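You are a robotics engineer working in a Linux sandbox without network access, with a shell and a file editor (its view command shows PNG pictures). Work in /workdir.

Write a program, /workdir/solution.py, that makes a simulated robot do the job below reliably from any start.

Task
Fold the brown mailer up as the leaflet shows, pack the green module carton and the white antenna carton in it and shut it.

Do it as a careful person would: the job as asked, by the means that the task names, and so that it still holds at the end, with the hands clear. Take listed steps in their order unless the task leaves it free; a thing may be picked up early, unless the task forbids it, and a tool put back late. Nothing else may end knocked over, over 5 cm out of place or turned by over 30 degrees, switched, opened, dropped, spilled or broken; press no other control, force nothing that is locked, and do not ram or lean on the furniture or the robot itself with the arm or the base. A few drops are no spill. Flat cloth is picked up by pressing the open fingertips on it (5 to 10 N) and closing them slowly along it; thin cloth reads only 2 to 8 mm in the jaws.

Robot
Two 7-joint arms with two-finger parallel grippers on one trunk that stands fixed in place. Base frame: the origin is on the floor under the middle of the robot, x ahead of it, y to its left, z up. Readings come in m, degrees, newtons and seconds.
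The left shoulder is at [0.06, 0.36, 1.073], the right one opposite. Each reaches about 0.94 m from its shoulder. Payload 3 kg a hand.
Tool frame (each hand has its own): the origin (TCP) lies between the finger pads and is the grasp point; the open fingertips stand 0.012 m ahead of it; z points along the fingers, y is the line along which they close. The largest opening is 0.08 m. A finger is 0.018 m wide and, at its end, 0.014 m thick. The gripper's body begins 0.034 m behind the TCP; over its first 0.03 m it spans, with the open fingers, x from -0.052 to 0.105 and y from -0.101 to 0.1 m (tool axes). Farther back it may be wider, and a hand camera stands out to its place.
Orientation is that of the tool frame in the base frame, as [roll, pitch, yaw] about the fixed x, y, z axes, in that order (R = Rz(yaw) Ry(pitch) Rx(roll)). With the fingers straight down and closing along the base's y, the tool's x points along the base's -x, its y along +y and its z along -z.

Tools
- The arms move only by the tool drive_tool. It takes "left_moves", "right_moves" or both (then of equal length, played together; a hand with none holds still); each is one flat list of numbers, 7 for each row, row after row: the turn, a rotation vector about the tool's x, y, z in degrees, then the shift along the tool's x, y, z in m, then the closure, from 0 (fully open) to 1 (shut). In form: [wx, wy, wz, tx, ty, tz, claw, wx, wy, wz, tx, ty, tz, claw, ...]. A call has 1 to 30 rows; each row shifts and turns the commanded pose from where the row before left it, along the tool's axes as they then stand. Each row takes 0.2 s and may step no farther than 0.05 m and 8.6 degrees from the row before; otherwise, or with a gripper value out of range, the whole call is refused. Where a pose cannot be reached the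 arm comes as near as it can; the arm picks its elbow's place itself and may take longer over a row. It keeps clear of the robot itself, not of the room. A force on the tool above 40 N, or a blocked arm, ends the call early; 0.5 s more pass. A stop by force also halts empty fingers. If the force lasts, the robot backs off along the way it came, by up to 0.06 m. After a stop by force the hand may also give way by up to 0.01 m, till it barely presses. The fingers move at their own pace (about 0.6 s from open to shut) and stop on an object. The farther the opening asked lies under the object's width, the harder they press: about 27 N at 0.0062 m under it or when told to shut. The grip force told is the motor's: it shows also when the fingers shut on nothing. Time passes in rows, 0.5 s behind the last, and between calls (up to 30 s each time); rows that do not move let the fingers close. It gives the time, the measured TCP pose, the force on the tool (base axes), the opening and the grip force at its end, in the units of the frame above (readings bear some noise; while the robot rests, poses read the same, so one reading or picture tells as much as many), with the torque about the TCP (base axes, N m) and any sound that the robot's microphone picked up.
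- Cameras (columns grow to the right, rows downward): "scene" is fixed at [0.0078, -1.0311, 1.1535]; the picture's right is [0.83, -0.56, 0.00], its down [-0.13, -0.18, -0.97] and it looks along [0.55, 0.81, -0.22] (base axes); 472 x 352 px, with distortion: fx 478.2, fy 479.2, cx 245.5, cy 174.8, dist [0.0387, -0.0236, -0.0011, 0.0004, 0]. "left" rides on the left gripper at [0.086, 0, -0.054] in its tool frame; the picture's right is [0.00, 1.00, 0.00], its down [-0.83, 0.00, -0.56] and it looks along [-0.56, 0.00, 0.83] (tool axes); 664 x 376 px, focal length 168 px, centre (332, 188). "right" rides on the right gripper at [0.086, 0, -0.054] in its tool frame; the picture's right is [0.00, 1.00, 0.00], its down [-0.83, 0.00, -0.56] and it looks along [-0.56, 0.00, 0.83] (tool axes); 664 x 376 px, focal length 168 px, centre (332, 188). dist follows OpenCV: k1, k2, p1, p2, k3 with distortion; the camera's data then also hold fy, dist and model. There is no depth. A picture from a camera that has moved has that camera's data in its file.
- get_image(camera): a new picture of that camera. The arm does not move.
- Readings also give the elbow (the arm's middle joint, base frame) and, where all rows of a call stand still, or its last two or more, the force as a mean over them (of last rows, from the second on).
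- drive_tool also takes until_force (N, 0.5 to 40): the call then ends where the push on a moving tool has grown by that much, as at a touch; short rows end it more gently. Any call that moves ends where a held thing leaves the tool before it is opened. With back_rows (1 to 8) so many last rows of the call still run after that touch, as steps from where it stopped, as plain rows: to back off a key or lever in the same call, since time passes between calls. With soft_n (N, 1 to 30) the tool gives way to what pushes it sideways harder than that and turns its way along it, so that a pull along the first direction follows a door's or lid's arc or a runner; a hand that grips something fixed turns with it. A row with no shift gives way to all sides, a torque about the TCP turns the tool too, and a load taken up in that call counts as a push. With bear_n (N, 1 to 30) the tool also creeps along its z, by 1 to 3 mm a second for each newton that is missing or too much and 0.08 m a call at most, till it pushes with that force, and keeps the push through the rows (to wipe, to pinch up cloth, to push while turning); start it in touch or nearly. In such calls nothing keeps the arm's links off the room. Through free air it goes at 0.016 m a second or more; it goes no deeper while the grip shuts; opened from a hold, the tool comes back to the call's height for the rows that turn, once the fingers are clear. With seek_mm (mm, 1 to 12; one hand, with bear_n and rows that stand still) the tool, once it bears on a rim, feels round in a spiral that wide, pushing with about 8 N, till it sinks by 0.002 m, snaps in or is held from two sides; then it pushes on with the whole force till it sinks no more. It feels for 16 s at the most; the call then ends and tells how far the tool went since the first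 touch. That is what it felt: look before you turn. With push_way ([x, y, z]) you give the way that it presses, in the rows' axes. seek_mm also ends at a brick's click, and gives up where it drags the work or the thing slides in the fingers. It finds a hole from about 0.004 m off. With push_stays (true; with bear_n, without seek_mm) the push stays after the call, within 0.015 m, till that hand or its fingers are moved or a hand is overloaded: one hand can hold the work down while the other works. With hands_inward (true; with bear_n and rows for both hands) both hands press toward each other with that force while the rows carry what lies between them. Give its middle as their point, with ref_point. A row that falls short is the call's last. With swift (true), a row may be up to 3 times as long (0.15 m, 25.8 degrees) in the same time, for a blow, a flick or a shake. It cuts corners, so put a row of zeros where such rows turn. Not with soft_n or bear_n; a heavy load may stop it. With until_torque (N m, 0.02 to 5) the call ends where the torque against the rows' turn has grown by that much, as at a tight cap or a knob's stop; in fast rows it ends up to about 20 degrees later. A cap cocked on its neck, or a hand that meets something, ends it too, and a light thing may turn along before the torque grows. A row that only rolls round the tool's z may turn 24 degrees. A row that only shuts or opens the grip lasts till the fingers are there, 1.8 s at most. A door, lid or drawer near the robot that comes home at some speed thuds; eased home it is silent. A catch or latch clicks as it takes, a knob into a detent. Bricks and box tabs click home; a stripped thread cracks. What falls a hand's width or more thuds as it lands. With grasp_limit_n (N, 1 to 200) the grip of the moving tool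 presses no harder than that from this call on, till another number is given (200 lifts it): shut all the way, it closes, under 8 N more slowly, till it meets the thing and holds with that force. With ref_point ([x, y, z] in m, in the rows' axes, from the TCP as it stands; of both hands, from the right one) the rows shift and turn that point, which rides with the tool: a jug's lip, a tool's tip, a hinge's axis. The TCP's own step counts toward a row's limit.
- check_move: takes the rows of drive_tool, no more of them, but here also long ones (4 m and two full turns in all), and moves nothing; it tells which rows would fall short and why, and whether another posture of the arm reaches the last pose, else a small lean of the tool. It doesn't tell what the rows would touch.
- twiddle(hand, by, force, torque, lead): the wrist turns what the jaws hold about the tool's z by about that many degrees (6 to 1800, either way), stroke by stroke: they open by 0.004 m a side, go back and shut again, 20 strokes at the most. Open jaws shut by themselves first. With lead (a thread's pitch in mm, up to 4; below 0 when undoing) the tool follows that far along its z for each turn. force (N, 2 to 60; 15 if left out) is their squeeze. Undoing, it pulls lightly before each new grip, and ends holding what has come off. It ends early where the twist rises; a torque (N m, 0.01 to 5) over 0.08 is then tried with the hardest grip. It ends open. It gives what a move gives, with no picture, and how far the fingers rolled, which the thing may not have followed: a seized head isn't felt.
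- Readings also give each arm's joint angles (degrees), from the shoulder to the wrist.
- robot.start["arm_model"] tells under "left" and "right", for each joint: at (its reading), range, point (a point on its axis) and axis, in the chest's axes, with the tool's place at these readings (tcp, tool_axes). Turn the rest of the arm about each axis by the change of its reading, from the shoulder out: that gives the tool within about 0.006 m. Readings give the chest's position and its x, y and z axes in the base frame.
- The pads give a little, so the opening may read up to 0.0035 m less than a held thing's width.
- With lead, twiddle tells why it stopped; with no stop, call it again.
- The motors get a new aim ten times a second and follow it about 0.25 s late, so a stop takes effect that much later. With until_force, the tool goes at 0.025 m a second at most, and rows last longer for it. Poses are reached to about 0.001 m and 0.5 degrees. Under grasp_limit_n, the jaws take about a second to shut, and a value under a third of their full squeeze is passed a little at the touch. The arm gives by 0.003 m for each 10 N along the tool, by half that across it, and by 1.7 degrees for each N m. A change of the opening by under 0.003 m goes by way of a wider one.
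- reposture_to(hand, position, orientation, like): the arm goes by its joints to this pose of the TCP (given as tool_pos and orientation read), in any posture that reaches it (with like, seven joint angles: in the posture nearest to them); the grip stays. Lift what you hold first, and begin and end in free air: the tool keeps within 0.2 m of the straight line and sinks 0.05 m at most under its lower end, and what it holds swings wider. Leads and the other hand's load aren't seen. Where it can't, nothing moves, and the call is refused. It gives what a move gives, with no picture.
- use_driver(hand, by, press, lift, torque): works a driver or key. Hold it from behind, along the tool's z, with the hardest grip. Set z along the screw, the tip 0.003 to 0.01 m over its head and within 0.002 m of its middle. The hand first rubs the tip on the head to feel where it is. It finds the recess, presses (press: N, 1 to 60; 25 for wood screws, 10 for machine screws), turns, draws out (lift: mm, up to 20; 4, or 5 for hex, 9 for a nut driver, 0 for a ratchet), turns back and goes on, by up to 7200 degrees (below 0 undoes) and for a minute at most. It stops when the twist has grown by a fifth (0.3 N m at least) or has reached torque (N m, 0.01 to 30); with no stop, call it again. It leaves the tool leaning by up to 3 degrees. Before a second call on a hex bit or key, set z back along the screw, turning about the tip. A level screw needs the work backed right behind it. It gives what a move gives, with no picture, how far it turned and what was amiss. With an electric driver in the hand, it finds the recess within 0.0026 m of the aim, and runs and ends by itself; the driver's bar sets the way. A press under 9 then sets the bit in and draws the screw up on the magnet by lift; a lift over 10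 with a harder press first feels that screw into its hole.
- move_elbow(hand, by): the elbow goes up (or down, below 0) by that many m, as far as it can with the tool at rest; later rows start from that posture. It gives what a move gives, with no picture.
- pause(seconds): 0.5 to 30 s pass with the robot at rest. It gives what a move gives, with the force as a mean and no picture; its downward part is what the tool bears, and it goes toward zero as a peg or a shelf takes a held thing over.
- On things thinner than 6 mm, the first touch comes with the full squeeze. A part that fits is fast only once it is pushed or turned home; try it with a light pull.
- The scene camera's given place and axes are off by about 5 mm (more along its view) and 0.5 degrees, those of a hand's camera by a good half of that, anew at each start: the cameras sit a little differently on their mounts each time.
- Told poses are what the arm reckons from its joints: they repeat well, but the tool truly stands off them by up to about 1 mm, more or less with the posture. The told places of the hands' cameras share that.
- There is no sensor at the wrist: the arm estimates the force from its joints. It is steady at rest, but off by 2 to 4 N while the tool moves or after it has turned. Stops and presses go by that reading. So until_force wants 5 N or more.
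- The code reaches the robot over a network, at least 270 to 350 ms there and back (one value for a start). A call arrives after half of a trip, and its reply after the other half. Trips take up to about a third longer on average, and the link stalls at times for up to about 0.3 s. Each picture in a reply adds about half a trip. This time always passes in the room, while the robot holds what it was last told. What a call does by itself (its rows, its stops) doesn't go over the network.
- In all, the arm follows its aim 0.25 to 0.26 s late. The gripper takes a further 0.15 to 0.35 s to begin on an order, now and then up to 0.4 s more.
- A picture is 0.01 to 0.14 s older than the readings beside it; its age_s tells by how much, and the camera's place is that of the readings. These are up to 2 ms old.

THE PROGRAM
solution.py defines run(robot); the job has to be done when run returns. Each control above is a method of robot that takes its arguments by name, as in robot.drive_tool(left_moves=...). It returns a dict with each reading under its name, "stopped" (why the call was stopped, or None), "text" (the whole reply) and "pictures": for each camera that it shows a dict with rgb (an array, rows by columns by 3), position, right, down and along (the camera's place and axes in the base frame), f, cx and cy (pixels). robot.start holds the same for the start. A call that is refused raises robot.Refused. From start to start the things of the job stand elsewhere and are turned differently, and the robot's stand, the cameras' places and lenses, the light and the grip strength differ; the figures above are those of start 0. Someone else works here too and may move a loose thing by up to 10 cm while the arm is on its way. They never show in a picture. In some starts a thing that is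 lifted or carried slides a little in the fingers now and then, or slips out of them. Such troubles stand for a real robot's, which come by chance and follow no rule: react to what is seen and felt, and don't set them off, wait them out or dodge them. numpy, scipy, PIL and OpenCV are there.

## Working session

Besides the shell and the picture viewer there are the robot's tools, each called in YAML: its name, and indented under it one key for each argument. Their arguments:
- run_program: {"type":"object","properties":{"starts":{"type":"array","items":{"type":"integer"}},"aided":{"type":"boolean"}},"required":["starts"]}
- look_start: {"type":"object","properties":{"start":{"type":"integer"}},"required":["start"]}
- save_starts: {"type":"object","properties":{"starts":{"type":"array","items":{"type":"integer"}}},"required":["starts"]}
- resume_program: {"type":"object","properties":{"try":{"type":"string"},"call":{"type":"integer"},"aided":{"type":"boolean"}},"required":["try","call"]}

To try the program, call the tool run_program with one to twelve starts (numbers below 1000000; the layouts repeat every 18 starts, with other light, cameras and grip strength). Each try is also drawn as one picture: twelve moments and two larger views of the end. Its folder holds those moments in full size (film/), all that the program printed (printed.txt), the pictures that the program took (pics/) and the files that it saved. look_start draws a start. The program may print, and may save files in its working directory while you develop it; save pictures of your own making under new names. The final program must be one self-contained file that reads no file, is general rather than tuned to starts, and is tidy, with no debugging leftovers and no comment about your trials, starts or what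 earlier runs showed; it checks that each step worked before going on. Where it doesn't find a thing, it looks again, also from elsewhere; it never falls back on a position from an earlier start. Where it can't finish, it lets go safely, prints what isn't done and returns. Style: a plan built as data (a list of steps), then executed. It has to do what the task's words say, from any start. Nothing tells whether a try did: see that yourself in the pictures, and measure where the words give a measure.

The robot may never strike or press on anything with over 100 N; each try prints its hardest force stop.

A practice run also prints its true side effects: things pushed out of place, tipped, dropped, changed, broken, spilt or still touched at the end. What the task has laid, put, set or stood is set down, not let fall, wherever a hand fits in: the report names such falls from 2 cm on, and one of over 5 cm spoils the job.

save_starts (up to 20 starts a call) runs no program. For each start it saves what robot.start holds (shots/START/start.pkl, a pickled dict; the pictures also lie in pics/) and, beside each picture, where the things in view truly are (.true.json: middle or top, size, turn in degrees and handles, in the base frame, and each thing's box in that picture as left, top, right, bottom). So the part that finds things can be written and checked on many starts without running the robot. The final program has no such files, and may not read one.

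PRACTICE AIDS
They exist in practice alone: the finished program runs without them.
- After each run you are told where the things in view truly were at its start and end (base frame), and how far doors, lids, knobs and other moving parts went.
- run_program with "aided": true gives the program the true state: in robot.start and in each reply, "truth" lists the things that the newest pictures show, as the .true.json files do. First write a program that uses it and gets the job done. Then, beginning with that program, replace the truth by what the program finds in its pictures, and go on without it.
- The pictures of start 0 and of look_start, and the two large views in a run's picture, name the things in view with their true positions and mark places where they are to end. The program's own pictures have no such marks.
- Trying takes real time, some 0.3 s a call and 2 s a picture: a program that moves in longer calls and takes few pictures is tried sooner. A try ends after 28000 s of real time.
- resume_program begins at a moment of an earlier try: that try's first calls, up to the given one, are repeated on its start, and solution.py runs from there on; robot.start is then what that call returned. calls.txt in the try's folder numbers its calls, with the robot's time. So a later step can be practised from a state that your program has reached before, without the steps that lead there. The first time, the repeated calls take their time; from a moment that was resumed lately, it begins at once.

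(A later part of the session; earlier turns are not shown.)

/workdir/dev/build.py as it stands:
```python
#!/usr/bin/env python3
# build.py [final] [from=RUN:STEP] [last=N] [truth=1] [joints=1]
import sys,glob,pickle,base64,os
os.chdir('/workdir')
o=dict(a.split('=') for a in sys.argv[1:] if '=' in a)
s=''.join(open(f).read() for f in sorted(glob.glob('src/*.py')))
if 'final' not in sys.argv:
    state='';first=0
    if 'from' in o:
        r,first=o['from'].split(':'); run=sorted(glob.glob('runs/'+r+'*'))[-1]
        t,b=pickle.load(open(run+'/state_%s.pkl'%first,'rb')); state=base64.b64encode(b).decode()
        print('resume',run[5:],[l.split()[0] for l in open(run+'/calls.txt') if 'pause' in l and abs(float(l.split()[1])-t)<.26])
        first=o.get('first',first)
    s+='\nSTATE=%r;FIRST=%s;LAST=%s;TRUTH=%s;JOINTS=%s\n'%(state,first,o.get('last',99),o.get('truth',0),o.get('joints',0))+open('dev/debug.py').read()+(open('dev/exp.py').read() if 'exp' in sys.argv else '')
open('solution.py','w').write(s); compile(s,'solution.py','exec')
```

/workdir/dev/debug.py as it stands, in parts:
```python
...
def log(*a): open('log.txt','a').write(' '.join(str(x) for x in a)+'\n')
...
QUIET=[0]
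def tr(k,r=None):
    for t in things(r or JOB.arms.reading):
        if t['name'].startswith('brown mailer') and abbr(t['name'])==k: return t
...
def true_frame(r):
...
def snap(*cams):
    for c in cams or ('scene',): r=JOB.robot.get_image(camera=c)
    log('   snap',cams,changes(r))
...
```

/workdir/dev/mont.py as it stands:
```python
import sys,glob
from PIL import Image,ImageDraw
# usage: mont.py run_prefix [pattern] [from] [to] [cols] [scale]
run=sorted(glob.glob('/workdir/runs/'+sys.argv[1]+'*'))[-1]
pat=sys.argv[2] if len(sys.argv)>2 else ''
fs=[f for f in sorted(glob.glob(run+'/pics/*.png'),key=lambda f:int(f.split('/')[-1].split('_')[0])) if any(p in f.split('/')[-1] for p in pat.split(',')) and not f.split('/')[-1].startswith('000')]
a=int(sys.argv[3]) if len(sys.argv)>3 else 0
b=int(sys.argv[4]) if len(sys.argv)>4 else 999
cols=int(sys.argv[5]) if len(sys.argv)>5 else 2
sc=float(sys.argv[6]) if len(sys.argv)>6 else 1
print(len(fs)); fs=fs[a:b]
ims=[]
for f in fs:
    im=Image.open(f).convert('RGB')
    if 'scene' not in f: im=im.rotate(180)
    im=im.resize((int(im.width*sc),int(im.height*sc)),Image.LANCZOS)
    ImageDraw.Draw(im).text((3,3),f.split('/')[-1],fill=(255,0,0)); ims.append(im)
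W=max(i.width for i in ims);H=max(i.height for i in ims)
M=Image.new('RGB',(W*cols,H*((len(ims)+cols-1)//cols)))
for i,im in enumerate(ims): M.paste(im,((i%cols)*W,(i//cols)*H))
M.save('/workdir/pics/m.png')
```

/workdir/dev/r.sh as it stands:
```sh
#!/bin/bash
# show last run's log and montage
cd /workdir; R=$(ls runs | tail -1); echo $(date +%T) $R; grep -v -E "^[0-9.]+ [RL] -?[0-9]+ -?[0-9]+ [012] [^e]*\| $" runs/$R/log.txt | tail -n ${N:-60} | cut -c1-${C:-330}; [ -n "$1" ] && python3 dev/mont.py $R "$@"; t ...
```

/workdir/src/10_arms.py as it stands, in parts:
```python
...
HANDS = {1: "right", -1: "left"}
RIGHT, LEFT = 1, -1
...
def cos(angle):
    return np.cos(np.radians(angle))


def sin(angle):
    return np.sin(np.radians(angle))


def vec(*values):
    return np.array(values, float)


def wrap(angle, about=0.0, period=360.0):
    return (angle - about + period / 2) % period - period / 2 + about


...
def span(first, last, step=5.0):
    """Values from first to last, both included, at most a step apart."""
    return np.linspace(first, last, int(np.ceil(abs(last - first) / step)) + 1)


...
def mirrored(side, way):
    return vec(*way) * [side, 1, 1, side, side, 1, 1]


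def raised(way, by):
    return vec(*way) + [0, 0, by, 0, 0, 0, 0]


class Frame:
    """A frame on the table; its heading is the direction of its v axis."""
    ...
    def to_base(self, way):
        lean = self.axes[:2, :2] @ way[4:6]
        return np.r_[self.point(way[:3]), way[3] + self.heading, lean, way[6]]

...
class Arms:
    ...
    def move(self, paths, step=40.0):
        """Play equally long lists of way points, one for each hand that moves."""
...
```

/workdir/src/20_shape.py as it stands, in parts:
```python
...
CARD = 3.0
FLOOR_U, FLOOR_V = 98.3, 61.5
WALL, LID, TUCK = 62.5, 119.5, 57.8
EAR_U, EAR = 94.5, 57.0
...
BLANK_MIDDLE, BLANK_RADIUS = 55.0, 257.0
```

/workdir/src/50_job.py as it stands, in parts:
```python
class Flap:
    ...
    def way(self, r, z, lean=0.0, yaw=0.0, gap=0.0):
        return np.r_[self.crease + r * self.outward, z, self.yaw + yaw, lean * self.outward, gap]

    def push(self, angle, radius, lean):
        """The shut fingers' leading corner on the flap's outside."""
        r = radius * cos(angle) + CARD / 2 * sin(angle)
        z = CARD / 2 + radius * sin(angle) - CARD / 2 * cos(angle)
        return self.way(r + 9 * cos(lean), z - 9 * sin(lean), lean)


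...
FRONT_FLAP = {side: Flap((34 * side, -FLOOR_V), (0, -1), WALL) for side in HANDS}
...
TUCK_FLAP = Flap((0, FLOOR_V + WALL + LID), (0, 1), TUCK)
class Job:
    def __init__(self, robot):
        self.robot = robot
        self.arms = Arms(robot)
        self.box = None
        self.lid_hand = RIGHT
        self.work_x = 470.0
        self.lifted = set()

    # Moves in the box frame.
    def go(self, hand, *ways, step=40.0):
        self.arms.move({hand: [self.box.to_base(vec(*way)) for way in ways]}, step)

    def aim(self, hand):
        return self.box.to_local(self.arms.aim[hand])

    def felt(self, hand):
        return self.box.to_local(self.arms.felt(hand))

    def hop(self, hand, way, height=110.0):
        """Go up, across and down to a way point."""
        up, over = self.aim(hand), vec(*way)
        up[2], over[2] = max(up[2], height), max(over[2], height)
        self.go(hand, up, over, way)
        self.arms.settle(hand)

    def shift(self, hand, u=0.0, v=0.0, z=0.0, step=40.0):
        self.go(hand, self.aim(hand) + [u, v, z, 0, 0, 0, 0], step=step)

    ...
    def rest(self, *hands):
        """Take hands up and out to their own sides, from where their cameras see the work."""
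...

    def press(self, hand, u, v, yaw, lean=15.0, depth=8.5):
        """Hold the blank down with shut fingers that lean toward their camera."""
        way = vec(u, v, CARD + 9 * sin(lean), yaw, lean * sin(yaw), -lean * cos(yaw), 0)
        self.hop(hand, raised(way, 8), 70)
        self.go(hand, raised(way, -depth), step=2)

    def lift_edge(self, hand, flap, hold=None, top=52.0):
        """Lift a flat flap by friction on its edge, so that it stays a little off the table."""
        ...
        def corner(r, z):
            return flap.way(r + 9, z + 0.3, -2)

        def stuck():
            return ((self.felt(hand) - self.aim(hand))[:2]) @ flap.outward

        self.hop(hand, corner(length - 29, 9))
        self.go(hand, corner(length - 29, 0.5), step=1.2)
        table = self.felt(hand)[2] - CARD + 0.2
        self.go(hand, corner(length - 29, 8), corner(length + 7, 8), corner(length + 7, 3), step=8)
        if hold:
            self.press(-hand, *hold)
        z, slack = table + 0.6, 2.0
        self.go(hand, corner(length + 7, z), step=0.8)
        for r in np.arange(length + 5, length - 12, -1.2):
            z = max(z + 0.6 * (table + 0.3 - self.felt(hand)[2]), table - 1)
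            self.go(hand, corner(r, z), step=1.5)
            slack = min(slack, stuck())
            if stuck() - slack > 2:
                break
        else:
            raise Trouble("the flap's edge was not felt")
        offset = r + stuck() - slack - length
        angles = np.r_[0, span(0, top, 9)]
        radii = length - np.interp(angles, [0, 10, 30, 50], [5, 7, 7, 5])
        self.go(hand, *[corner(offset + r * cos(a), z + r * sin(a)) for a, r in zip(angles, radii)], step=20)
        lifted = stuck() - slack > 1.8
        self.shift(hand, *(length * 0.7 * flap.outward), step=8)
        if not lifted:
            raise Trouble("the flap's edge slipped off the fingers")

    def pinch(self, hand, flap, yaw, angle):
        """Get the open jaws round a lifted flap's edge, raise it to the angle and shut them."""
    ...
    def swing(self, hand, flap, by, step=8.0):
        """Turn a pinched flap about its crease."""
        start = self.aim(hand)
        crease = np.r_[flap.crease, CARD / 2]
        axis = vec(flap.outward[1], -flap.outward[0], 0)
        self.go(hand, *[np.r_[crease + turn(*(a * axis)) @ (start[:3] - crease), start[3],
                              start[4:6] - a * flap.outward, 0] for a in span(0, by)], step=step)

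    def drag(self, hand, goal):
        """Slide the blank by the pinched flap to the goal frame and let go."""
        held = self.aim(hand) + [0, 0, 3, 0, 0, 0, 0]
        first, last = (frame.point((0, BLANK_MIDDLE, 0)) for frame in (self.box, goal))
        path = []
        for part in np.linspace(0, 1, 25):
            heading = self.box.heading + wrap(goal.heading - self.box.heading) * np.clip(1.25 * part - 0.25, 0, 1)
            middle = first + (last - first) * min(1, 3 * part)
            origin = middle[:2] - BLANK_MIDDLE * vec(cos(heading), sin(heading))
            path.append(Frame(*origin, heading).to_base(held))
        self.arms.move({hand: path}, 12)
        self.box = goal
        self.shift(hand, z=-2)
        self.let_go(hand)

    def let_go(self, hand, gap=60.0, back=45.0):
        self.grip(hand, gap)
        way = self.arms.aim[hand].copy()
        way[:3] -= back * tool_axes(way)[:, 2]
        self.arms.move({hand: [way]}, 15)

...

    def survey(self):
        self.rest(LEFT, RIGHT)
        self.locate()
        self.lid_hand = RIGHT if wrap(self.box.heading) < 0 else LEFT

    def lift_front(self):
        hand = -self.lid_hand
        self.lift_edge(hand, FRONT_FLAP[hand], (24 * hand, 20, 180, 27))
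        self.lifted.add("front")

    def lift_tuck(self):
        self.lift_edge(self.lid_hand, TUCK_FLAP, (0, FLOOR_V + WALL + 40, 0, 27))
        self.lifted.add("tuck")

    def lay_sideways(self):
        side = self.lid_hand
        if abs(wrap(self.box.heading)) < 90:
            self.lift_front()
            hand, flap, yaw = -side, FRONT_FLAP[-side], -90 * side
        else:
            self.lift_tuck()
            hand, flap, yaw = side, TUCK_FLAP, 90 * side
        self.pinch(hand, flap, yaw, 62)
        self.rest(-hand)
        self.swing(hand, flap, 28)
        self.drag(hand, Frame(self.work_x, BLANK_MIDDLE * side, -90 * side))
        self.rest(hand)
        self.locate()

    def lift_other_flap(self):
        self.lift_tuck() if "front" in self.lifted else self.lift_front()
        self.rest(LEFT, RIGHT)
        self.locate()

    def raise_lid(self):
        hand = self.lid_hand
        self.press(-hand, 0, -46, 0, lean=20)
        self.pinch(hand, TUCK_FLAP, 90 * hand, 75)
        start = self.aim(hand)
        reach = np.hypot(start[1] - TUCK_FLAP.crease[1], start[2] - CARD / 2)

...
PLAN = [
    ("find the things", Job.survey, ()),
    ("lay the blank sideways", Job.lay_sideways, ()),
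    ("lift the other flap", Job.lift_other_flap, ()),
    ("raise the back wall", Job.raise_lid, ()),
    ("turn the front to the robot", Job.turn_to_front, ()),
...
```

```bash
cd /workdir; cat >> dev/debug.py <<'E'
def F(h): return vec(*JOB.arms.reading[HANDS[h]+'_force'])@JOB.box.axes
E
cat > dev/exp.py <<'E'
def exp(s):
    hand=RIGHT; flap=FRONT_FLAP[1]; L=flap.length; QUIET[0]=1
    W=lambda r,z: flap.way(r+9,z+.3,-2,0)
    s.hop(hand,W(L+7,4)); snap('right')
    s.press(LEFT,24,20,180,27)
    z=.8
    s.go(hand,W(L+7,z),W(L+2,z),step=.8); log(s.felt(1))
    for a in [0,6,9,11,13,15,17,19,22,26,30,36,44,52]:
        r=L-np.interp(a, [0, 10, 30, 50], [5,6,6,5])
        s.go(hand,W(r*cos(a),z+r*sin(a)))
        f=s.felt(hand); e=f-s.aim(hand); b=true_frame(s.arms.reading)
        log(a,'z %.1f'%(f[2]-.8),'edge z %.1f'%(L*sin(tr('fw')['now'])),e[1:3],'fw',tr('fw')['now'],tr('bw')['now'],'moved',(b.origin-s.box.origin)@s.box.axes,F(1),F(-1))
    s.shift(hand,v=-40,step=8); log(tr('fw'))
PLAN[1:]=[('exp',exp,())]
E
python3 dev/build.py from=018:1 exp
```

```text
resume 018_start0 ['7']
```

resume_program:
  try: "018_start0"
  call: 7
  aided: true

```text
start 0: the program ran to its end; ended at 44 s after 23 calls; force stops 0; side effects: trial box is still touched; picture: runs/033_start0/film.png
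truly, at the start (base frame, m): brown mailer middle [0.443, 0.05, 0.741], turned -77.0 degrees; green module carton middle [0.665, 0.307, 0.749], turned -151.0 degrees; brown mailer inside top [0.447, 0.051, 0.743], turned -77.0 degrees; white antenna carton middle [0.76, -0.343, 0.749], turned 175.0 degrees; brown mailer left lid wing middle [0.597, 0.201, 0.741], turned to 0.0 degrees (shut 90.0, open 0.0); brown mailer left back ear middle [0.503, 0.19, 0.741], turned to 0.0 degrees (shut 90.0, open 0.0); green test plug middle [0.609, -0.61, 0.746], turned 90.0 degrees; green test plug middle [0.609, -0.57, 0.746], turned 90.0 degrees; brown mailer lid middle [0.622, 0.093, 0.741], turned to -0.0 degrees (shut 90.0, open 0.0); brown mailer back wall middle [0.533, 0.072, 0.741], turned to -0.0 degrees (shut 90.0, open 0.0); brown mailer left outer wall middle [0.413, 0.176, 0.741], turned to 0.0 degrees (shut 90.0, open 0.0); yellow test plug middle [0.609, -0.55, 0.746], turned 90.0 degrees; brown mailer left wall top middle [0.404, 0.21, 0.741], turned to 0.0 degrees (shut 90.0, open 0.0); brown mailer left inner wall middle [0.396, 0.244, 0.741], turned to 0.0 degrees (shut 90.0, open 0.0); brown mailer tuck flap middle [0.708, 0.113, 0.741], turned to -0.0 degrees (shut 90.0, open 0.0); yellow test plug middle [0.609, -0.51, 0.746], turned 90.0 degrees
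truly, at the end (base frame, m): brown mailer middle [0.445, 0.05, 0.741], turned -76.0 degrees; green module carton middle [0.665, 0.307, 0.749], turned -151.0 degrees; brown mailer inside top [0.449, 0.051, 0.743], turned -76.0 degrees; white antenna carton middle [0.76, -0.343, 0.749], turned 175.0 degrees; brown mailer back wall middle [0.536, 0.072, 0.742], turned to 0.0 degrees (shut 90.0, open 0.0); brown mailer front wall middle [0.355, 0.028, 0.742], turned to 0.1 degrees (shut 90.0, open 0.0); brown mailer right outer wall middle [0.476, -0.076, 0.741], turned to 0.0 degrees (shut 90.0, open 0.0); brown mailer right back ear middle [0.563, -0.047, 0.742], turned to 0.0 degrees (shut 90.0, open 0.0); brown mailer right front ear middle [0.385, -0.09, 0.742], turned to 0.0 degrees (shut 90.0, open 0.0); brown mailer right wall top middle [0.484, -0.11, 0.742], turned to -0.0 degrees (shut 90.0, open 0.0); brown mailer left outer wall middle [0.415, 0.177, 0.742], turned to 0.1 degrees (shut 90.0, open 0.0); brown mailer lid middle [0.625, 0.094, 0.742], turned to -0.1 degrees (shut 90.0, open 0.0); brown mailer left back ear middle [0.505, 0.191, 0.742], turned to 0.0 degrees (shut 90.0, open 0.0); brown mailer left front ear middle [0.327, 0.147, 0.742], turned to 0.0 degrees (shut 90.0, open 0.0); brown mailer right inner wall middle [0.493, -0.143, 0.742], turned to -0.0 degrees (shut 90.0, open 0.0); brown mailer right lid wing middle [0.652, -0.013, 0.742], turned to 0.0 degrees (shut 90.0, open 0.0)
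truly, parts that move: brown mailer left lid wing turns from 90 (shut) to 0 (open) degrees: 0 at the start, 0 to 0 on the way, 0 at the end; brown mailer left back ear turns from 90 (shut) to 0 (open) degrees: 0 at the start, 0 to 0 on the way, 0 at the end; brown mailer lid turns from 90 (shut) to 0 (open) degrees: -0 at the start, -0.1 to -0 on the way, -0.1 at the end; brown mailer back wall turns from 90 (shut) to 0 (open) degrees: -0 at the start, -0 to 0.1 on the way, 0 at the end; brown mailer left outer wall turns from 90 (shut) to 0 (open) degrees: 0 at the start, 0 to 0.1 on the way, 0.1 at the end; brown mailer left wall top turns from 90 (shut) to 0 (open) degrees: 0 at the start, 0 to 0 on the way, 0 at the end; brown mailer left inner wall turns from 90 (shut) to 0 (open) degrees: 0 at the start, 0 to 0 on the way, 0 at the end; brown mailer tuck flap turns from 90 (shut) to 0 (open) degrees: -0 at the start, -0 to -0 on the way, -0 at the end
```

```bash
cd /workdir; dev/r.sh
```

```text
02:09:08 033_start0
STEP 1 exp () 11.5
   snap ('right',) G=(665,307,749,-151,0) W=(760,-343,749,175,0) box=(443,50,741,13,0)
[  34.1 -135.9    0.5   -0.1    0.1    2.2    0. ]
0 z 0.0 edge z -0.0 [-4.7 -0.3] fw -0.0 0.0 moved [0.1 1.  0. ] [  1.9 -12.3   2.1] [-6.5 -0.7 19.3]
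6 z 4.4 edge z 4.4 [-4.7 -1.8] fw 4.0 0.0 moved [-0.   1.4  0. ] [ 2.  -9.6 -0.7] [-2.7  0.3 17.9]
9 z 6.7 edge z 6.9 [-4.8 -2.4] fw 6.3 0.0 moved [0.1 1.7 0. ] [  3.5 -10.   -3.3] [-3.4  0.3 18.4]
11 z 8.9 edge z 8.9 [-5.  -2.2] fw 8.2 0.0 moved [0.1 1.9 0. ] [  3.5 -10.8  -0.4] [-2.9  0.2 18.7]
13 z 10.7 edge z 10.5 [-4.9 -2.3] fw 9.7 0.0 moved [0.1 1.9 0. ] [  3.7 -10.8  -2. ] [-3.2  0.5 18.1]
15 z 13.1 edge z 12.4 [-4.8 -1.8] fw 11.4 0.1 moved [0.1 2.  0. ] [  2.9 -10.8  -3.1] [-2.6  0.8 18.4]
17 z 14.6 edge z 13.4 [-5.1 -2.2] fw 12.4 0.1 moved [0.1 2.  0. ] [  2.2 -11.1  -3. ] [-2.8  1.5 17.7]
19 z 15.9 edge z 14.4 [-5.  -2.8] fw 13.3 0.1 moved [0.1 2.  0. ] [ 1.5 -9.9 -3.5] [-3.   1.4 17.9]
22 z 21.0 edge z 0.0 [ 0.1 -0.5] fw 0.0 0.0 moved [0.2 2.3 0. ] [ 2.1 -1.3  0.3] [-3.2  2.  17.7]
26 z 24.4 edge z 0.0 [-0.5 -0.7] fw 0.0 0.0 moved [0.2 2.3 0. ] [ 2.7  0.1 -3.3] [-3.2  1.9 18. ]
30 z 28.0 edge z 0.0 [-0.6 -0.5] fw 0.0 0.0 moved [0.2 2.3 0. ] [ 2.2 -0.7 -1.6] [-3.2  1.9 18.3]
36 z 33.2 edge z 0.0 [-0.5 -0.5] fw 0.0 0.0 moved [0.2 2.3 0. ] [ 0.9 -1.  -0.2] [-2.8  1.6 18.5]
44 z 40.2 edge z 0.1 [-0.1  0.2] fw 0.1 0.0 moved [0.2 2.3 0. ] [ 1.8 -0.8 -1.1] [-2.8  2.  17.6]
52 z 45.2 edge z 0.1 [-1.  -0.4] fw 0.1 0.0 moved [0.2 2.3 0. ] [ 3.6 -1.8 -2.8] [-3.1  1.9 18.8]
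{'name': 'brown mailer front wall', 'centre': [0.355, 0.028, 0.742], 'moves': 'turns', 'axis': [-0.24, 0.97, 0.0], 'pivot': [0.386, 0.036, 0.741], 'now': 0.1, 'shut_open': [90.0, 0.0]}
STEP 2 end () 43.8
```

```bash
cd /workdir; sed -i 's/lean=15.0, depth=8.5/lean=15.0, depth=12.5/; s/\[5, 7, 7, 5\]/[6, 8, 7, 5]/' src/50_job.py; sed -i 's/\[5,6,6,5\]/[6,8,7,5]/' dev/exp.py
python3 dev/build.py from=018:1 exp
```

```text
resume 018_start0 ['7']
```

resume_program:
  try: "018_start0"
  call: 7
  aided: true

```text
start 0: the program ran to its end; ended at 44 s after 23 calls; force stops 0; side effects: trial box is still touched; picture: runs/034_start0/film.png
truly, at the start (base frame, m): brown mailer middle [0.443, 0.05, 0.741], turned -77.0 degrees; green module carton middle [0.665, 0.307, 0.749], turned -151.0 degrees; brown mailer inside top [0.447, 0.051, 0.743], turned -77.0 degrees; white antenna carton middle [0.76, -0.343, 0.749], turned 175.0 degrees; brown mailer left lid wing middle [0.597, 0.201, 0.741], turned to 0.0 degrees (shut 90.0, open 0.0); brown mailer left back ear middle [0.503, 0.19, 0.741], turned to 0.0 degrees (shut 90.0, open 0.0); green test plug middle [0.609, -0.61, 0.746], turned 90.0 degrees; green test plug middle [0.609, -0.57, 0.746], turned 90.0 degrees; brown mailer lid middle [0.622, 0.093, 0.741], turned to -0.0 degrees (shut 90.0, open 0.0); brown mailer back wall middle [0.533, 0.072, 0.741], turned to -0.0 degrees (shut 90.0, open 0.0); brown mailer left outer wall middle [0.413, 0.176, 0.741], turned to 0.0 degrees (shut 90.0, open 0.0); yellow test plug middle [0.609, -0.55, 0.746], turned 90.0 degrees; brown mailer left wall top middle [0.404, 0.21, 0.741], turned to 0.0 degrees (shut 90.0, open 0.0); brown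 mailer left inner wall middle [0.396, 0.244, 0.741], turned to 0.0 degrees (shut 90.0, open 0.0); brown mailer tuck flap middle [0.708, 0.113, 0.741], turned to -0.0 degrees (shut 90.0, open 0.0); yellow test plug middle [0.609, -0.51, 0.746], turned 90.0 degrees
truly, at the end (base frame, m): brown mailer middle [0.445, 0.05, 0.741], turned -76.0 degrees; green module carton middle [0.665, 0.307, 0.749], turned -151.0 degrees; brown mailer inside top [0.449, 0.051, 0.743], turned -76.0 degrees; white antenna carton middle [0.76, -0.343, 0.749], turned 175.0 degrees; brown mailer back wall middle [0.536, 0.072, 0.741], turned to 0.0 degrees (shut 90.0, open 0.0); brown mailer front wall middle [0.357, 0.029, 0.752], turned to 19.2 degrees (shut 90.0, open 0.0); brown mailer right outer wall middle [0.476, -0.076, 0.742], turned to 0.0 degrees (shut 90.0, open 0.0); brown mailer right front ear middle [0.386, -0.09, 0.751], turned to 0.0 degrees (shut 90.0, open 0.0); brown mailer right back ear middle [0.563, -0.047, 0.742], turned to 0.0 degrees (shut 90.0, open 0.0); brown mailer right wall top middle [0.484, -0.11, 0.742], turned to -0.0 degrees (shut 90.0, open 0.0); brown mailer left outer wall middle [0.415, 0.176, 0.742], turned to 0.0 degrees (shut 90.0, open 0.0); brown mailer lid middle [0.624, 0.093, 0.742], turned to -0.0 degrees (shut 90.0, open 0.0); brown mailer left back ear middle [0.505, 0.191, 0.742], turned to 0.0 degrees (shut 90.0, open 0.0); brown mailer left front ear middle [0.329, 0.148, 0.751], turned to -0.0 degrees (shut 90.0, open 0.0); brown mailer right inner wall middle [0.492, -0.144, 0.742], turned to -0.0 degrees (shut 90.0, open 0.0); brown mailer right lid wing middle [0.651, -0.014, 0.742], turned to 0.0 degrees (shut 90.0, open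 0.0)
truly, parts that move: brown mailer left lid wing turns from 90 (shut) to 0 (open) degrees: 0 at the start, 0 to 0 on the way, 0 at the end; brown mailer left back ear turns from 90 (shut) to 0 (open) degrees: 0 at the start, 0 to 0 on the way, 0 at the end; brown mailer lid turns from 90 (shut) to 0 (open) degrees: -0 at the start, -0 to -0 on the way, -0 at the end; brown mailer back wall turns from 90 (shut) to 0 (open) degrees: -0 at the start, -0 to -0 on the way, 0 at the end; brown mailer left outer wall turns from 90 (shut) to 0 (open) degrees: 0 at the start, 0 to 0 on the way, 0 at the end; brown mailer left wall top turns from 90 (shut) to 0 (open) degrees: 0 at the start, 0 to 0 on the way, 0 at the end; brown mailer left inner wall turns from 90 (shut) to 0 (open) degrees: 0 at the start, 0 to 0 on the way, 0 at the end; brown mailer tuck flap turns from 90 (shut) to 0 (open) degrees: -0 at the start, -0 to -0 on the way, -0 at the end
```

```bash
cd /workdir; dev/r.sh
```

```text
02:11:22 034_start0
STEP 1 exp () 11.5
   snap ('right',) G=(665,307,749,-151,0) W=(760,-343,749,175,0) box=(443,50,741,13,0)
[  33.6 -135.7    1.3   -0.1    0.1    2.2    0. ]
0 z -0.3 edge z -0.0 [-6.3 -0.6] fw -0.0 0.0 moved [0. 0. 0.] [  3.1 -14.1   3.8] [-8.4 -6.8 30.7]
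6 z 4.1 edge z 4.3 [-6.8 -2. ] fw 3.9 0.0 moved [0.2 1.  0. ] [  3.2 -12.3  -1.3] [-7.3 -2.6 29.4]
9 z 6.5 edge z 6.6 [-7.3 -2.3] fw 6.1 0.0 moved [0.2 1.  0. ] [  2.4 -14.1  -3. ] [-7.1 -2.5 29.1]
11 z 8.7 edge z 8.6 [-7.5 -2. ] fw 7.9 0.0 moved [0.2 1.  0. ] [  2.3 -15.4  -1.6] [-7.2 -2.4 29.2]
13 z 10.5 edge z 10.6 [-7.3 -2.1] fw 9.8 0.0 moved [0.3 1.1 0. ] [  3.  -18.   -2.5] [-6.8 -2.2 29.4]
15 z 12.6 edge z 12.6 [-7.1 -1.9] fw 11.6 0.0 moved [0.3 1.1 0. ] [  0.8 -14.5  -4.1] [-6.7 -1.6 28.3]
17 z 13.8 edge z 13.6 [-7.4 -2.5] fw 12.6 0.0 moved [0.4 1.6 0. ] [  2.9 -15.7  -2.2] [-6.8 -1.  27.9]
19 z 15.8 edge z 15.6 [-7.2 -2.4] fw 14.5 0.0 moved [0.4 1.8 0. ] [  2.7 -16.2  -1. ] [-6.9 -1.1 27.9]
22 z 18.4 edge z 18.1 [-7.2 -2.5] fw 16.8 0.0 moved [0.5 1.9 0. ] [  2.4 -16.6  -1.1] [-6.8 -0.8 28.1]
26 z 22.4 edge z 22.0 [-7.2 -2.1] fw 20.6 0.0 moved [0.1 2.  0. ] [  4.6 -15.7  -2. ] [-6.5 -0.5 27.9]
30 z 26.6 edge z 26.1 [-7.  -1.4] fw 24.7 0.0 moved [0.1 2.  0. ] [  2.5 -18.2   0.3] [-6.2 -0.3 28.3]
36 z 32.5 edge z 31.7 [-6.8 -0.8] fw 30.5 0.0 moved [0.1 2.  0. ] [  5.4 -15.9   2.2] [-6.5 -0.3 28.5]
44 z 40.5 edge z 39.3 [-5.8  0.7] fw 39.0 0.0 moved [0.1 2.  0. ] [  2.8 -13.9   3.6] [-6.2  0.3 27.8]
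52 z 47.0 edge z 45.8 [-5.   1.4] fw 47.1 0.0 moved [0.1 2.  0. ] [  4.4 -14.9   7.4] [-5.9  0.9 27.1]
{'name': 'brown mailer front wall', 'centre': [0.357, 0.029, 0.752], 'moves': 'turns', 'axis': [-0.24, 0.97, 0.0], 'pivot': [0.385, 0.036, 0.741], 'now': 19.2, 'shut_open': [90.0, 0.0]}
STEP 2 end () 43.9
```

```bash
cd /workdir; sed -i 's/lean=15.0, depth=12.5/lean=15.0, depth=6.0/; s/self.press(-hand, \*hold)/self.press(-hand, *hold, depth=12)/' src/50_job.py; python3 dev/build.py from=018:1 joints=1
```

```text
resume 018_start0 ['7']
```

resume_program:
  try: "018_start0"
  call: 7
  aided: true

```text
start 0: the program ran to its end; ended at 32 s after 12 calls; force stops 1, the hardest at 40 N; side effects: trial box is still touched; picture: runs/035_start0/film.png
truly, at the start (base frame, m): brown mailer middle [0.443, 0.05, 0.741], turned -77.0 degrees; green module carton middle [0.665, 0.307, 0.749], turned -151.0 degrees; brown mailer inside top [0.447, 0.051, 0.743], turned -77.0 degrees; white antenna carton middle [0.76, -0.343, 0.749], turned 175.0 degrees; brown mailer left lid wing middle [0.597, 0.201, 0.741], turned to 0.0 degrees (shut 90.0, open 0.0); brown mailer left back ear middle [0.503, 0.19, 0.741], turned to 0.0 degrees (shut 90.0, open 0.0); green test plug middle [0.609, -0.61, 0.746], turned 90.0 degrees; green test plug middle [0.609, -0.57, 0.746], turned 90.0 degrees; brown mailer lid middle [0.622, 0.093, 0.741], turned to -0.0 degrees (shut 90.0, open 0.0); brown mailer back wall middle [0.533, 0.072, 0.741], turned to -0.0 degrees (shut 90.0, open 0.0); brown mailer left outer wall middle [0.413, 0.176, 0.741], turned to 0.0 degrees (shut 90.0, open 0.0); yellow test plug middle [0.609, -0.55, 0.746], turned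 90.0 degrees; brown mailer left wall top middle [0.404, 0.21, 0.741], turned to 0.0 degrees (shut 90.0, open 0.0); brown mailer left inner wall middle [0.396, 0.244, 0.741], turned to 0.0 degrees (shut 90.0, open 0.0); brown mailer tuck flap middle [0.708, 0.113, 0.741], turned to -0.0 degrees (shut 90.0, open 0.0); yellow test plug middle [0.609, -0.51, 0.746], turned 90.0 degrees
truly, at the end (base frame, m): brown mailer middle [0.443, 0.05, 0.741], turned -77.0 degrees; brown mailer inside top [0.447, 0.051, 0.743], turned -77.0 degrees; white antenna carton middle [0.76, -0.343, 0.749], turned 175.0 degrees; brown mailer front wall middle [0.353, 0.028, 0.742], turned to 0.0 degrees (shut 90.0, open 0.0); brown mailer back wall middle [0.534, 0.072, 0.741], turned to 0.0 degrees (shut 90.0, open 0.0); brown mailer right front ear middle [0.382, -0.09, 0.742], turned to 0.0 degrees (shut 90.0, open 0.0); brown mailer right outer wall middle [0.473, -0.076, 0.742], turned to 0.0 degrees (shut 90.0, open 0.0); brown mailer right back ear middle [0.561, -0.048, 0.742], turned to 0.0 degrees (shut 90.0, open 0.0); brown mailer right wall top middle [0.481, -0.11, 0.742], turned to -0.0 degrees (shut 90.0, open 0.0); brown mailer left outer wall middle [0.413, 0.176, 0.742], turned to 0.0 degrees (shut 90.0, open 0.0); brown mailer lid middle [0.622, 0.093, 0.742], turned to 0.0 degrees (shut 90.0, open 0.0); brown mailer left back ear middle [0.504, 0.19, 0.742], turned to 0.0 degrees (shut 90.0, open 0.0); brown mailer left front ear middle [0.325, 0.148, 0.742], turned to 0.0 degrees (shut 90.0, open 0.0); brown mailer right inner wall middle [0.489, -0.144, 0.742], turned to -0.0 degrees (shut 90.0, open 0.0); brown mailer right lid wing middle [0.649, -0.014, 0.742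], turned to 0.0 degrees (shut 90.0, open 0.0); brown mailer left wall top middle [0.405, 0.21, 0.742], turned to -0.0 degrees (shut 90.0, open 0.0)
truly, parts that move: brown mailer left lid wing turns from 90 (shut) to 0 (open) degrees: 0 at the start, 0 to 0 on the way, 0 at the end; brown mailer left back ear turns from 90 (shut) to 0 (open) degrees: 0 at the start, 0 to 0 on the way, 0 at the end; brown mailer lid turns from 90 (shut) to 0 (open) degrees: -0 at the start, -0 to -0 on the way, 0 at the end; brown mailer back wall turns from 90 (shut) to 0 (open) degrees: -0 at the start, -0 to -0 on the way, 0 at the end; brown mailer left outer wall turns from 90 (shut) to 0 (open) degrees: 0 at the start, 0 to 0 on the way, 0 at the end; brown mailer left wall top turns from 90 (shut) to 0 (open) degrees: 0 at the start, 0 to 0 on the way, -0 at the end; brown mailer left inner wall turns from 90 (shut) to 0 (open) degrees: 0 at the start, 0 to 0 on the way, -0 at the end; brown mailer tuck flap turns from 90 (shut) to 0 (open) degrees: -0 at the start, -0 to -0 on the way, -0 at the end
```

```bash
cd /workdir; dev/r.sh
```

```text
02:12:18 035_start0
STEP 1 lay the blank sideways () 11.5
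15.7 R 34 -104 9 0 0 2 0 [17, 29, 27, 140, -37, 19, 63] | G=(665,307,749,-151,0) W=(760,-343,749,175,0) box=(443,50,741,13,0)
18.1 R 34 -104 1 0 0 2 0 err [0.5 0.3 2.7] [18, 30, 25, 140, -38, 19, 64] | 
20.3 R 34 -140 3 0 0 2 0 [21, 27, 24, 144, -40, 16, 68] | 
24.5 L 24 20 15 -180 0 27 0 [29, 36, 4, 115, 22, 51, -151] | 
27.5 L 24 20 -5 -180 0 27 0 err [ 0.6 -0.2 11.7] [29, 38, 5, 114, 22, 50, -151] | 
30.1 R 34 -138 1 0 0 2 0 err [ 0.3 -1.5 -0.4] [21, 28, 24, 144, -40, 15, 69] | 
FAIL Trouble('stopped in row 2 (left hand): the force on the tool passed its limit at 40 N (the readings are from after the stop); the commanded pose is now the measured one') [[29, 37, 5, 114, 22, 50, -151], [21, 28, 24, 144, -40, 15, 69]]
   snap ('left', 'right', 'scene') 
```

```bash
cd /workdir; python3 - <<'E'
p='src/50_job.py'; s=open(p).read()
s=s.replace("*hold, depth=12)","*hold, depth=8.5)")
a=s.index("        angles = np.r_[0, span(0, top, 9)]"); b=s.index("        lifted = stuck()")
s=s[:a]+'''        angles = np.r_[0, span(0, top, 5)]
        radii = length - np.interp(angles, [0, 10, 30, 50], [6, 7.5, 6.5, 4.5])
        arc = [corner(offset + r * cos(a), z + r * sin(a)) for a, r in zip(angles, radii)]
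        brace = self.aim(-hand) + np.r_[5 * flap.outward, 0, 0, 0, 0, 0]
        self.go_both({hand: arc, -hand: [brace] * len(arc)})
'''+s[b:]
s=s.replace('''        self.arms.move({hand: [self.box.to_base(vec(*way)) for way in ways]}, step)
''','''        self.go_both({hand: ways}, step)

    def go_both(self, paths, step=40.0):
        self.arms.move({hand: [self.box.to_base(vec(*way)) for way in ways] for hand, ways in paths.items()}, step)
''')
s=s.replace('''        self.shift(hand, *(length * 0.7 * flap.outward), step=8)
''','''        away = np.r_[flap.outward, 0, 0, 0, 0, 0]
        self.go_both({hand: [arc[-1] + 5 * away, arc[-1] + 0.7 * length * away],
                      -hand: [raised(brace - 4 * away, 2)] * 2}, 8)
''')
open(p,'w').write(s)
E
python3 dev/build.py from=018:1 joints=1
```

```text
resume 018_start0 ['7']
```

resume_program:
  try: "018_start0"
  call: 7
  aided: true

```text
start 0: the program ran to its end; ended at 139 s after 62 calls; force stops 0; side effects: trial box is still touched; trial box flap is still touched; picture: runs/036_start0/film.png
truly, at the start (base frame, m): brown mailer middle [0.443, 0.05, 0.741], turned -77.0 degrees; green module carton middle [0.665, 0.307, 0.749], turned -151.0 degrees; brown mailer inside top [0.447, 0.051, 0.743], turned -77.0 degrees; white antenna carton middle [0.76, -0.343, 0.749], turned 175.0 degrees; brown mailer left lid wing middle [0.597, 0.201, 0.741], turned to 0.0 degrees (shut 90.0, open 0.0); brown mailer left back ear middle [0.503, 0.19, 0.741], turned to 0.0 degrees (shut 90.0, open 0.0); green test plug middle [0.609, -0.61, 0.746], turned 90.0 degrees; green test plug middle [0.609, -0.57, 0.746], turned 90.0 degrees; brown mailer lid middle [0.622, 0.093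, 0.741], turned to -0.0 degrees (shut 90.0, open 0.0); brown mailer back wall middle [0.533, 0.072, 0.741], turned to -0.0 degrees (shut 90.0, open 0.0); brown mailer left outer wall middle [0.413, 0.176, 0.741], turned to 0.0 degrees (shut 90.0, open 0.0); yellow test plug middle [0.609, -0.55, 0.746], turned 90.0 degrees; brown mailer left wall top middle [0.404, 0.21, 0.741], turned to 0.0 degrees (shut 90.0, open 0.0); brown mailer left inner wall middle [0.396, 0.244, 0.741], turned to 0.0 degrees (shut 90.0, open 0.0); brown mailer tuck flap middle [0.708, 0.113, 0.741], turned to -0.0 degrees (shut 90.0, open 0.0); yellow test plug middle [0.609, -0.51, 0.746], turned 90.0 degrees
truly, at the end (base frame, m): brown mailer middle [0.47, -0.039, 0.752], turned 1.0 degrees; brown mailer inside top [0.47, -0.035, 0.754], turned 1.0 degrees; white antenna carton middle [0.76, -0.343, 0.749], turned 175.0 degrees; brown mailer tuck flap middle [0.468, 0.1, 0.954], turned to 23.7 degrees (shut 90.0, open 0.0); brown mailer front wall middle [0.472, -0.124, 0.761], turned to 49.8 degrees (shut 90.0, open 0.0); brown mailer lid middle [0.468, 0.08, 0.87], turned to 14.4 degrees (shut 90.0, open 0.0); brown mailer right front ear middle [0.594, -0.121, 0.761], turned to 0.0 degrees (shut 90.0, open 0.0); brown mailer left front ear middle [0.35, -0.125, 0.761], turned to 0.0 degrees (shut 90.0, open 0.0); brown mailer back wall middle [0.469, 0.04, 0.789], turned to 44.3 degrees (shut 90.0, open 0.0); brown mailer left lid wing middle [0.358, 0.078, 0.871], turned to 0.2 degrees (shut 90.0, open 0.0); brown mailer right outer wall middle [0.6, -0.037, 0.753], turned to 2.2 degrees (shut 90.0, open 0.0); brown mailer right lid wing middle [0.579, 0.082, 0.871], turned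 to 0.3 degrees (shut 90.0, open 0.0); brown mailer left outer wall middle [0.34, -0.042, 0.753], turned to 2.3 degrees (shut 90.0, open 0.0); brown mailer right wall top middle [0.635, -0.037, 0.755], turned to -0.0 degrees (shut 90.0, open 0.0); brown mailer left wall top middle [0.306, -0.042, 0.755], turned to -0.0 degrees (shut 90.0, open 0.0); brown mailer right back ear middle [0.591, 0.041, 0.788], turned to 0.3 degrees (shut 90.0, open 0.0)
truly, parts that move: brown mailer left lid wing turns from 90 (shut) to 0 (open) degrees: 0 at the start, 0 to 0.2 on the way, 0.2 at the end; brown mailer left back ear turns from 90 (shut) to 0 (open) degrees: 0 at the start, 0 to 0.1 on the way, 0.1 at the end; brown mailer lid turns from 90 (shut) to 0 (open) degrees: -0 at the start, -0 to 14.8 on the way, 14.4 at the end; brown mailer back wall turns from 90 (shut) to 0 (open) degrees: -0 at the start, -0 to 44.3 on the way, 44.3 at the end; brown mailer left outer wall turns from 90 (shut) to 0 (open) degrees: 0 at the start, 0 to 2.3 on the way, 2.3 at the end; brown mailer left wall top turns from 90 (shut) to 0 (open) degrees: 0 at the start, 0 to 0 on the way, -0 at the end; brown mailer left inner wall turns from 90 (shut) to 0 (open) degrees: 0 at the start, 0 to 0 on the way, -0 at the end; brown mailer tuck flap turns from 90 (shut) to 0 (open) degrees: -0 at the start, -0 to 63.3 on the way, 23.7 at the end
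```

```bash
cd /workdir; dev/r.sh
```

```text
02:15:38 036_start0
STEP 1 lay the blank sideways () 11.5
15.7 R 34 -104 9 0 0 2 0 [17, 29, 27, 140, -37, 19, 63] | G=(665,307,749,-151,0) W=(760,-343,749,175,0) box=(443,50,741,13,0)
18.1 R 34 -104 1 0 0 2 0 err [0.4 0.4 2.7] [18, 30, 25, 140, -38, 19, 64] | 
20.3 R 34 -140 3 0 0 2 0 [21, 27, 24, 144, -40, 16, 68] | 
24.5 L 24 20 15 -180 0 27 0 [29, 36, 5, 115, 22, 51, -151] | 
27.1 L 24 20 -1 -180 0 27 0 err [0.8 0.3 8.4] [29, 37, 5, 114, 22, 50, -151] | 
34.7 R 34 -132 1 0 0 2 0 err [-0.4 -1.5 -1. ] [21, 28, 24, 143, -40, 16, 68] | 
35.7 R 34 -131 2 0 0 2 0 err [-0.3 -2.6 -0.8] [21, 28, 24, 143, -39, 16, 67] | 
39.2 R 34 -107 47 0 0 2 0 err [-0.1 -4.4  1.7] [12, 22, 34, 143, -29, 23, 58] L 24 15 -1 -180 0 27 0 err [1.1 5.8 8.4] [29, 37, 5, 115, 22, 49, -151] | fw=50
41.2 R 34 -151 47 0 0 2 0 [14, 19, 34, 149, -29, 19, 61] L 24 19 1 -180 0 27 0 err [1.  1.8 6.4] [28, 37, 5, 114, 21, 50, -151] | fw=21
46.8 R 34 -114 17 90 0 -27 36 [12, 28, 35, 142, -112, 30, 45] | 
50.8 R 34 -80 37 90 0 -28 36 [11, 27, 34, 140, -108, 28, 39] | fw=45
52.2 R 34 -80 37 90 0 -28 0 w2.8 [11, 26, 34, 140, -108, 28, 39] | fw=62
56.4 L -242 65 200 -103 -19 5 80 [14, -15, -11, 156, 27, 41, -108] | box=(445,50,742,14,0)
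58.7 R 34 -61 41 90 0 0 0 w2.8 [-4, 34, 46, 134, -52, 31, -20] | fw=89
65.1 R 176 21 44 167 0 0 0 w2.8 [-31, 42, 54, 130, -60, 38, -111] | box=(470,-55,742,90,1)
66.1 R 34 -61 42 90 0 0 0 w2.8 [-30, 42, 54, 130, -60, 38, -111] | 
67.9 R 34 -61 42 90 0 0 60 [-30, 42, 54, 130, -60, 38, -111] | box=(470,-39,742,91,0) fw=50
69.5 R 34 -61 87 90 0 0 60 [-36, 38, 62, 132, -54, 42, -115] | 
73.3 R -20 -245 200 0 0 -20 80 [-113, 38, 109, 156, -24, 41, -71] | 
78.3 reposture 1 [-0.4 -0.1 -0.4  0.2  0.2  0.1] [11, -15, -8, 155, 27, 42, -108]
   pose [470.  -38.8 740. ] 91.0 G=(665,307,749,-151,0) W=(760,-343,749,175,0) box=(470,-39,742,91,0) fw=50
STEP 2 lift the other flap () 80.9
83.1 L 0 281 9 -180 0 -2 0 [16, 22, -1, 149, -8, 10, -66] | 
85.3 L 0 281 1 -180 0 -2 0 err [1.2 0.  2.6] [16, 23, -1, 148, -8, 9, -66] | 
87.5 L 0 317 3 -180 0 -2 0 err [1.4 0.6 0.3] [12, 22, -1, 150, -9, 8, -70] | 
91.3 R 0 164 15 0 0 -27 0 [37, 41, 15, 114, 55, 10, -97] | 
93.9 R 0 164 -1 0 0 -27 0 err [-0.6 -0.1  8.3] [36, 42, 16, 114, 56, 9, -98] | 
98.5 L 0 313 1 -180 0 -2 0 err [ 1.3  0.7 -0.1] [12, 23, -1, 150, -9, 8, -69] | 
102.6 L 0 308 1 -180 0 -2 0 err [ 0.9  2.1 -0.3] [13, 23, -2, 150, -9, 8, -68] | 
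103.6 L 0 307 1 -180 0 -2 0 err [ 0.8  3.2 -0.3] [13, 23, -2, 150, -9, 8, -68] | 
107.0 L 0 285 43 -180 0 -2 0 err [0.9 3.7 3.1] [5, 15, 8, 150, -15, 16, -61] R 0 169 -1 0 0 -27 0 err [-0.3 -4.6  8.2] [37, 42, 15, 114, 55, 10, -97] | tf=52
109.0 L 0 325 43 -180 0 -2 0 [0, 15, 8, 152, -15, 14, -66] R 0 165 1 0 0 -27 0 err [-0.3 -0.6  6.3] [36, 42, 16, 114, 55, 9, -98] | tf=23
112.7 L -14 339 200 -181 0 20 80 [-1, -15, 4, 155, 32, 43, -111] R -24 -261 200 -1 0 -20 80 err [-1.7 -0.9  0. ] [14, -15, -12, 156, 26, 42, -107] | 
   pose [470.  -39.2 740. ] 91.0 G=(665,307,749,-151,0) W=(760,-343,749,175,0) box=(470,-39,742,91,0) fw=50 tf=23
STEP 3 raise the back wall () 115.4
118.2 R 0 -46 14 0 0 -20 0 err [-1.3 -0.9 -0.1] [27, 27, 9, 136, 64, 14, -119] | 
120.6 R 0 -46 0 0 0 -20 0 err [-0.3 -0.8  5.6] [26, 29, 10, 135, 65, 13, -120] | 
127.9 L 0 290 17 -270 0 27 36 [-52, 37, 49, 151, -5, 6, -182] | 
131.3 L 0 252 35 -270 0 15 36 [-27, 24, 39, 152, 1, 6, -171] | bw=5 l=4 tf=26
132.7 L 0 252 35 -270 0 15 0 err [ 0.  -3.2  0.4] w3.1 [-28, 24, 40, 151, 1, 7, -171] | bw=3 l=6 tf=63
137.9 L 0 62 217 -270 0 -12 0 err [ -0.2  78.4 -16.2   0.    0.3   9.5] w2.7 [-56, -14, 89, 137, 17, 46, -159] | box=(470,-39,752,91,10) bw=44 l=15 low=2 row=2 tf=24
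FAIL Trouble('left hand out of reach, approached as far as the arm can: row 22 (row 22: the arm would meet the other arm; short by 0.009 m and 1.0 degrees)') [[-56, -14, 89, 137, 17, 46, -159], [26, 29, 10, 135, 65, 13, -120]]
   snap ('left', 'right', 'scene') 
```

```bash
cd /workdir
python3 - <<'E'
p='src/50_job.py'; s=open(p).read()
s=s.replace('''        self.box = goal
        self.shift(hand, z=-2)
        self.let_go(hand)
''','''        self.box = goal
        self.shift(hand, z=-3)
''').replace(" to the goal frame and let go."," to the goal frame.")
s=s.replace("lean=15.0, depth=6.0):","lean=15.0, depth=6.0, gap=0.0):").replace("-lean * cos(yaw), 0)","-lean * cos(yaw), gap)").replace("with shut fingers that lean","with fingers that lean")
a=s.index("    def survey(")
s=s[:a]+'''    def survey(self):
        self.rest(LEFT, RIGHT)
        self.locate()

    def turn_by_tuck(self):
        """A blank whose lid points at the robot is laid sideways, which brings its front wall in reach."""
        if abs(wrap(self.box.heading)) < 100:
            return
        hand = RIGHT if wrap(self.box.heading) < 0 else LEFT
        self.lift_edge(hand, TUCK_FLAP, (0, FLOOR_V + WALL + 40, 0, 27))
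        self.pinch(hand, TUCK_FLAP, 90 * hand, 62)
        self.rest(-hand)
        self.swing(hand, TUCK_FLAP, 28)
        self.drag(hand, Frame(self.work_x, BLANK_MIDDLE * hand, -90 * hand))
        self.swing(hand, TUCK_FLAP, -28)
        self.let_go(hand)
        self.rest(hand)
        self.locate()

    def turn_by_front(self):
        hand = self.first = LEFT if wrap(self.box.heading) < 0 else RIGHT
        flap = FRONT_FLAP[hand]
        self.lift_edge(hand, flap, (24 * hand, 20, 180, 27))
        self.pinch(hand, flap, 90 * hand, 62)
        self.rest(-hand)
        self.swing(hand, flap, 28)
        self.drag(hand, Frame(self.work_x, 0, 0))

    def break_back_crease(self):
        hand = self.first
        held = self.aim(hand)
        hold = vec(-60 * hand, FLOOR_V + 32, CARD + 7, 180, -18 * hand, 20, 0)

        def tilted(angle):
            return held + 2 * FLOOR_V * vec(0, 1 - cos(angle), sin(angle), 0, 0, 0, 0)

        self.hop(-hand, raised(hold, 8), 70)
        self.go(-hand, raised(hold, -8), step=2)
        self.go(hand, *map(tilted, span(0, 68)), step=8)
        self.go(hand, *map(tilted, span(68, 30)), step=12)
        self.go(-hand, raised(hold, 15), step=6)
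        self.go(-hand, hold + [-140 * hand, 0, 60, 0, 0, 0, 0])
        self.rest(-hand)
        self.go(hand, *map(tilted, span(30, 0)), step=12)

    def hold_side(self, hand):
        self.press(hand, 190 * hand, 0, 90 * hand, lean=22, depth=7, gap=66)

    def fold_back_wall(self):
        hand = self.first
        self.hold_side(-hand)
        self.let_go(hand)
        self.rest(hand)

        def behind_wing(angle, u=120.0):
            off = CARD / 2 + 17 * sin(angle) + (27 if angle < 90 else -7) * cos(angle)
            return mirrored(hand, (u, FLOOR_V + 122 * cos(angle) + off * sin(angle),
                                   CARD / 2 + 122 * sin(angle) - off * cos(angle), -90, 55, 0, 0))

        self.hop(hand, behind_wing(22, 165), 130)
        self.go(hand, *map(behind_wing, span(22, 174)), step=12)
        self.robot.pause(seconds=20)
        self.go(hand, *map(behind_wing, span(174, 80)), behind_wing(80, 190), step=12)
        self.rest(hand)
        self.locate()

    def fold_back_ear(self, side):
        hand = side * self.first

        def pushing(angle):
            turned = np.interp(angle, [0, 170], [15, 90])
            lean = np.interp(angle, [60, 170], [45, 28])
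            slant = angle - 90 - turned
            off = CARD / 2 + 14 * abs(sin(slant)) + 9 * cos(lean) * abs(cos(slant))
            u = EAR_U + 44 * cos(angle) + off * sin(angle)
            v = FLOOR_V - 44 * sin(angle) + off * cos(angle)
            return mirrored(hand, (u, v, np.interp(lean, [28, 45], [30, 38]), 90 - turned,
                                   lean * cos(turned), -lean * sin(turned), 0))

        self.go(hand, pushing(-20) + mirrored(hand, (50, 0, 50, 0, 0, 0, 0)), pushing(-20))
        for a,b in ((-20,30),(30,90),(90,140),(140,180)):
            self.go(hand, *map(pushing, span(a, b)), step=6)
        snap()
        self.go(hand, *map(pushing, span(180, 70, 10)), step=10)
        self.shift(hand, u=70 * hand, z=60)
        self.rest(hand)
        self.locate()

    def change_hands(self, side):
        hand = side * self.first
        self.shift(-hand, z=15, step=6)
        self.rest(-hand)
        self.hold_side(hand)

    def fold_front_wall(self, side):
        hand = side * self.first

        def pushing(angle):
            return FRONT_FLAP[hand].push(angle, 52, np.interp(angle, [70, 172], [27, 8]))

        self.hop(hand, pushing(35))
        self.go(hand, *map(pushing, span(35, 170)), step=5)
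        self.go(hand, *map(pushing, span(170, 70, 10)), step=10)
        self.rest(hand)
        self.locate()

    def fold_front_ear(self, side):
        hand = side * self.first

        def pushing(angle):
            off = CARD / 2 + 14 * abs(sin(angle)) + 9 * abs(cos(angle))
            u = EAR_U + 40 * cos(angle) + off * sin(angle)
            v = FLOOR_V - 40 * sin(angle) + off * cos(angle)
            return mirrored(hand, (u, -v, 24, 0, 0, 0, 0))

        self.hop(hand, pushing(-20))
        for a,b in ((-20,30),(30,90),(90,140),(140,180)):
            self.go(hand, *map(pushing, span(a, b)), step=6)
        snap()
        self.go(hand, *map(pushing, span(180, 70, 10)), step=10)
        self.rest(hand)
        self.locate()


def mirrored_base(hand, way):
    return vec(*way) * [1, hand, 1, hand, 1, hand, 1]


PLAN = [
    ("find the things", Job.survey, ()),
    ("lay the blank sideways", Job.turn_by_tuck, ()),
    ("turn the front to the robot", Job.turn_by_front, ()),
    ("raise the back wall", Job.break_back_crease, ()),
    ("fold the back wall", Job.fold_back_wall, ()),
    ("fold a back ear", Job.fold_back_ear, (1,)),
    ("change hands", Job.change_hands, (1,)),
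    ("fold a back ear", Job.fold_back_ear, (-1,)),
    ("fold the front wall", Job.fold_front_wall, (-1,)),
    ("fold a front ear", Job.fold_front_ear, (-1,)),
    ("change hands", Job.change_hands, (-1,)),
    ("fold a front ear", Job.fold_front_ear, (1,)),
]


'''
s=s.replace("self.lid_hand = RIGHT\n","self.first = RIGHT\n").replace("        self.lifted = set()\n","")
open(p,'w').write(s)
E
cat > dev/r.sh <<'E'
#!/bin/bash
# show last run's log (from STEP $S on) and montage
cd /workdir; R=$(ls runs | tail -1); echo $(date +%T) $R; awk -v s=${S:-0} '/^STEP/{n=$2} n>=s||/FAIL/' runs/$R/log.txt | grep -v -E "^[0-9.]+ [RL] [^e]*\| $" | tail -n ${N:-60} | cut -c1-${C:-330}; [ -n "$1" ] && python3 dev/mont.py $R "$@"; true
E
python3 dev/build.py from=018:1
```

```text
resume 018_start0 ['7']
```

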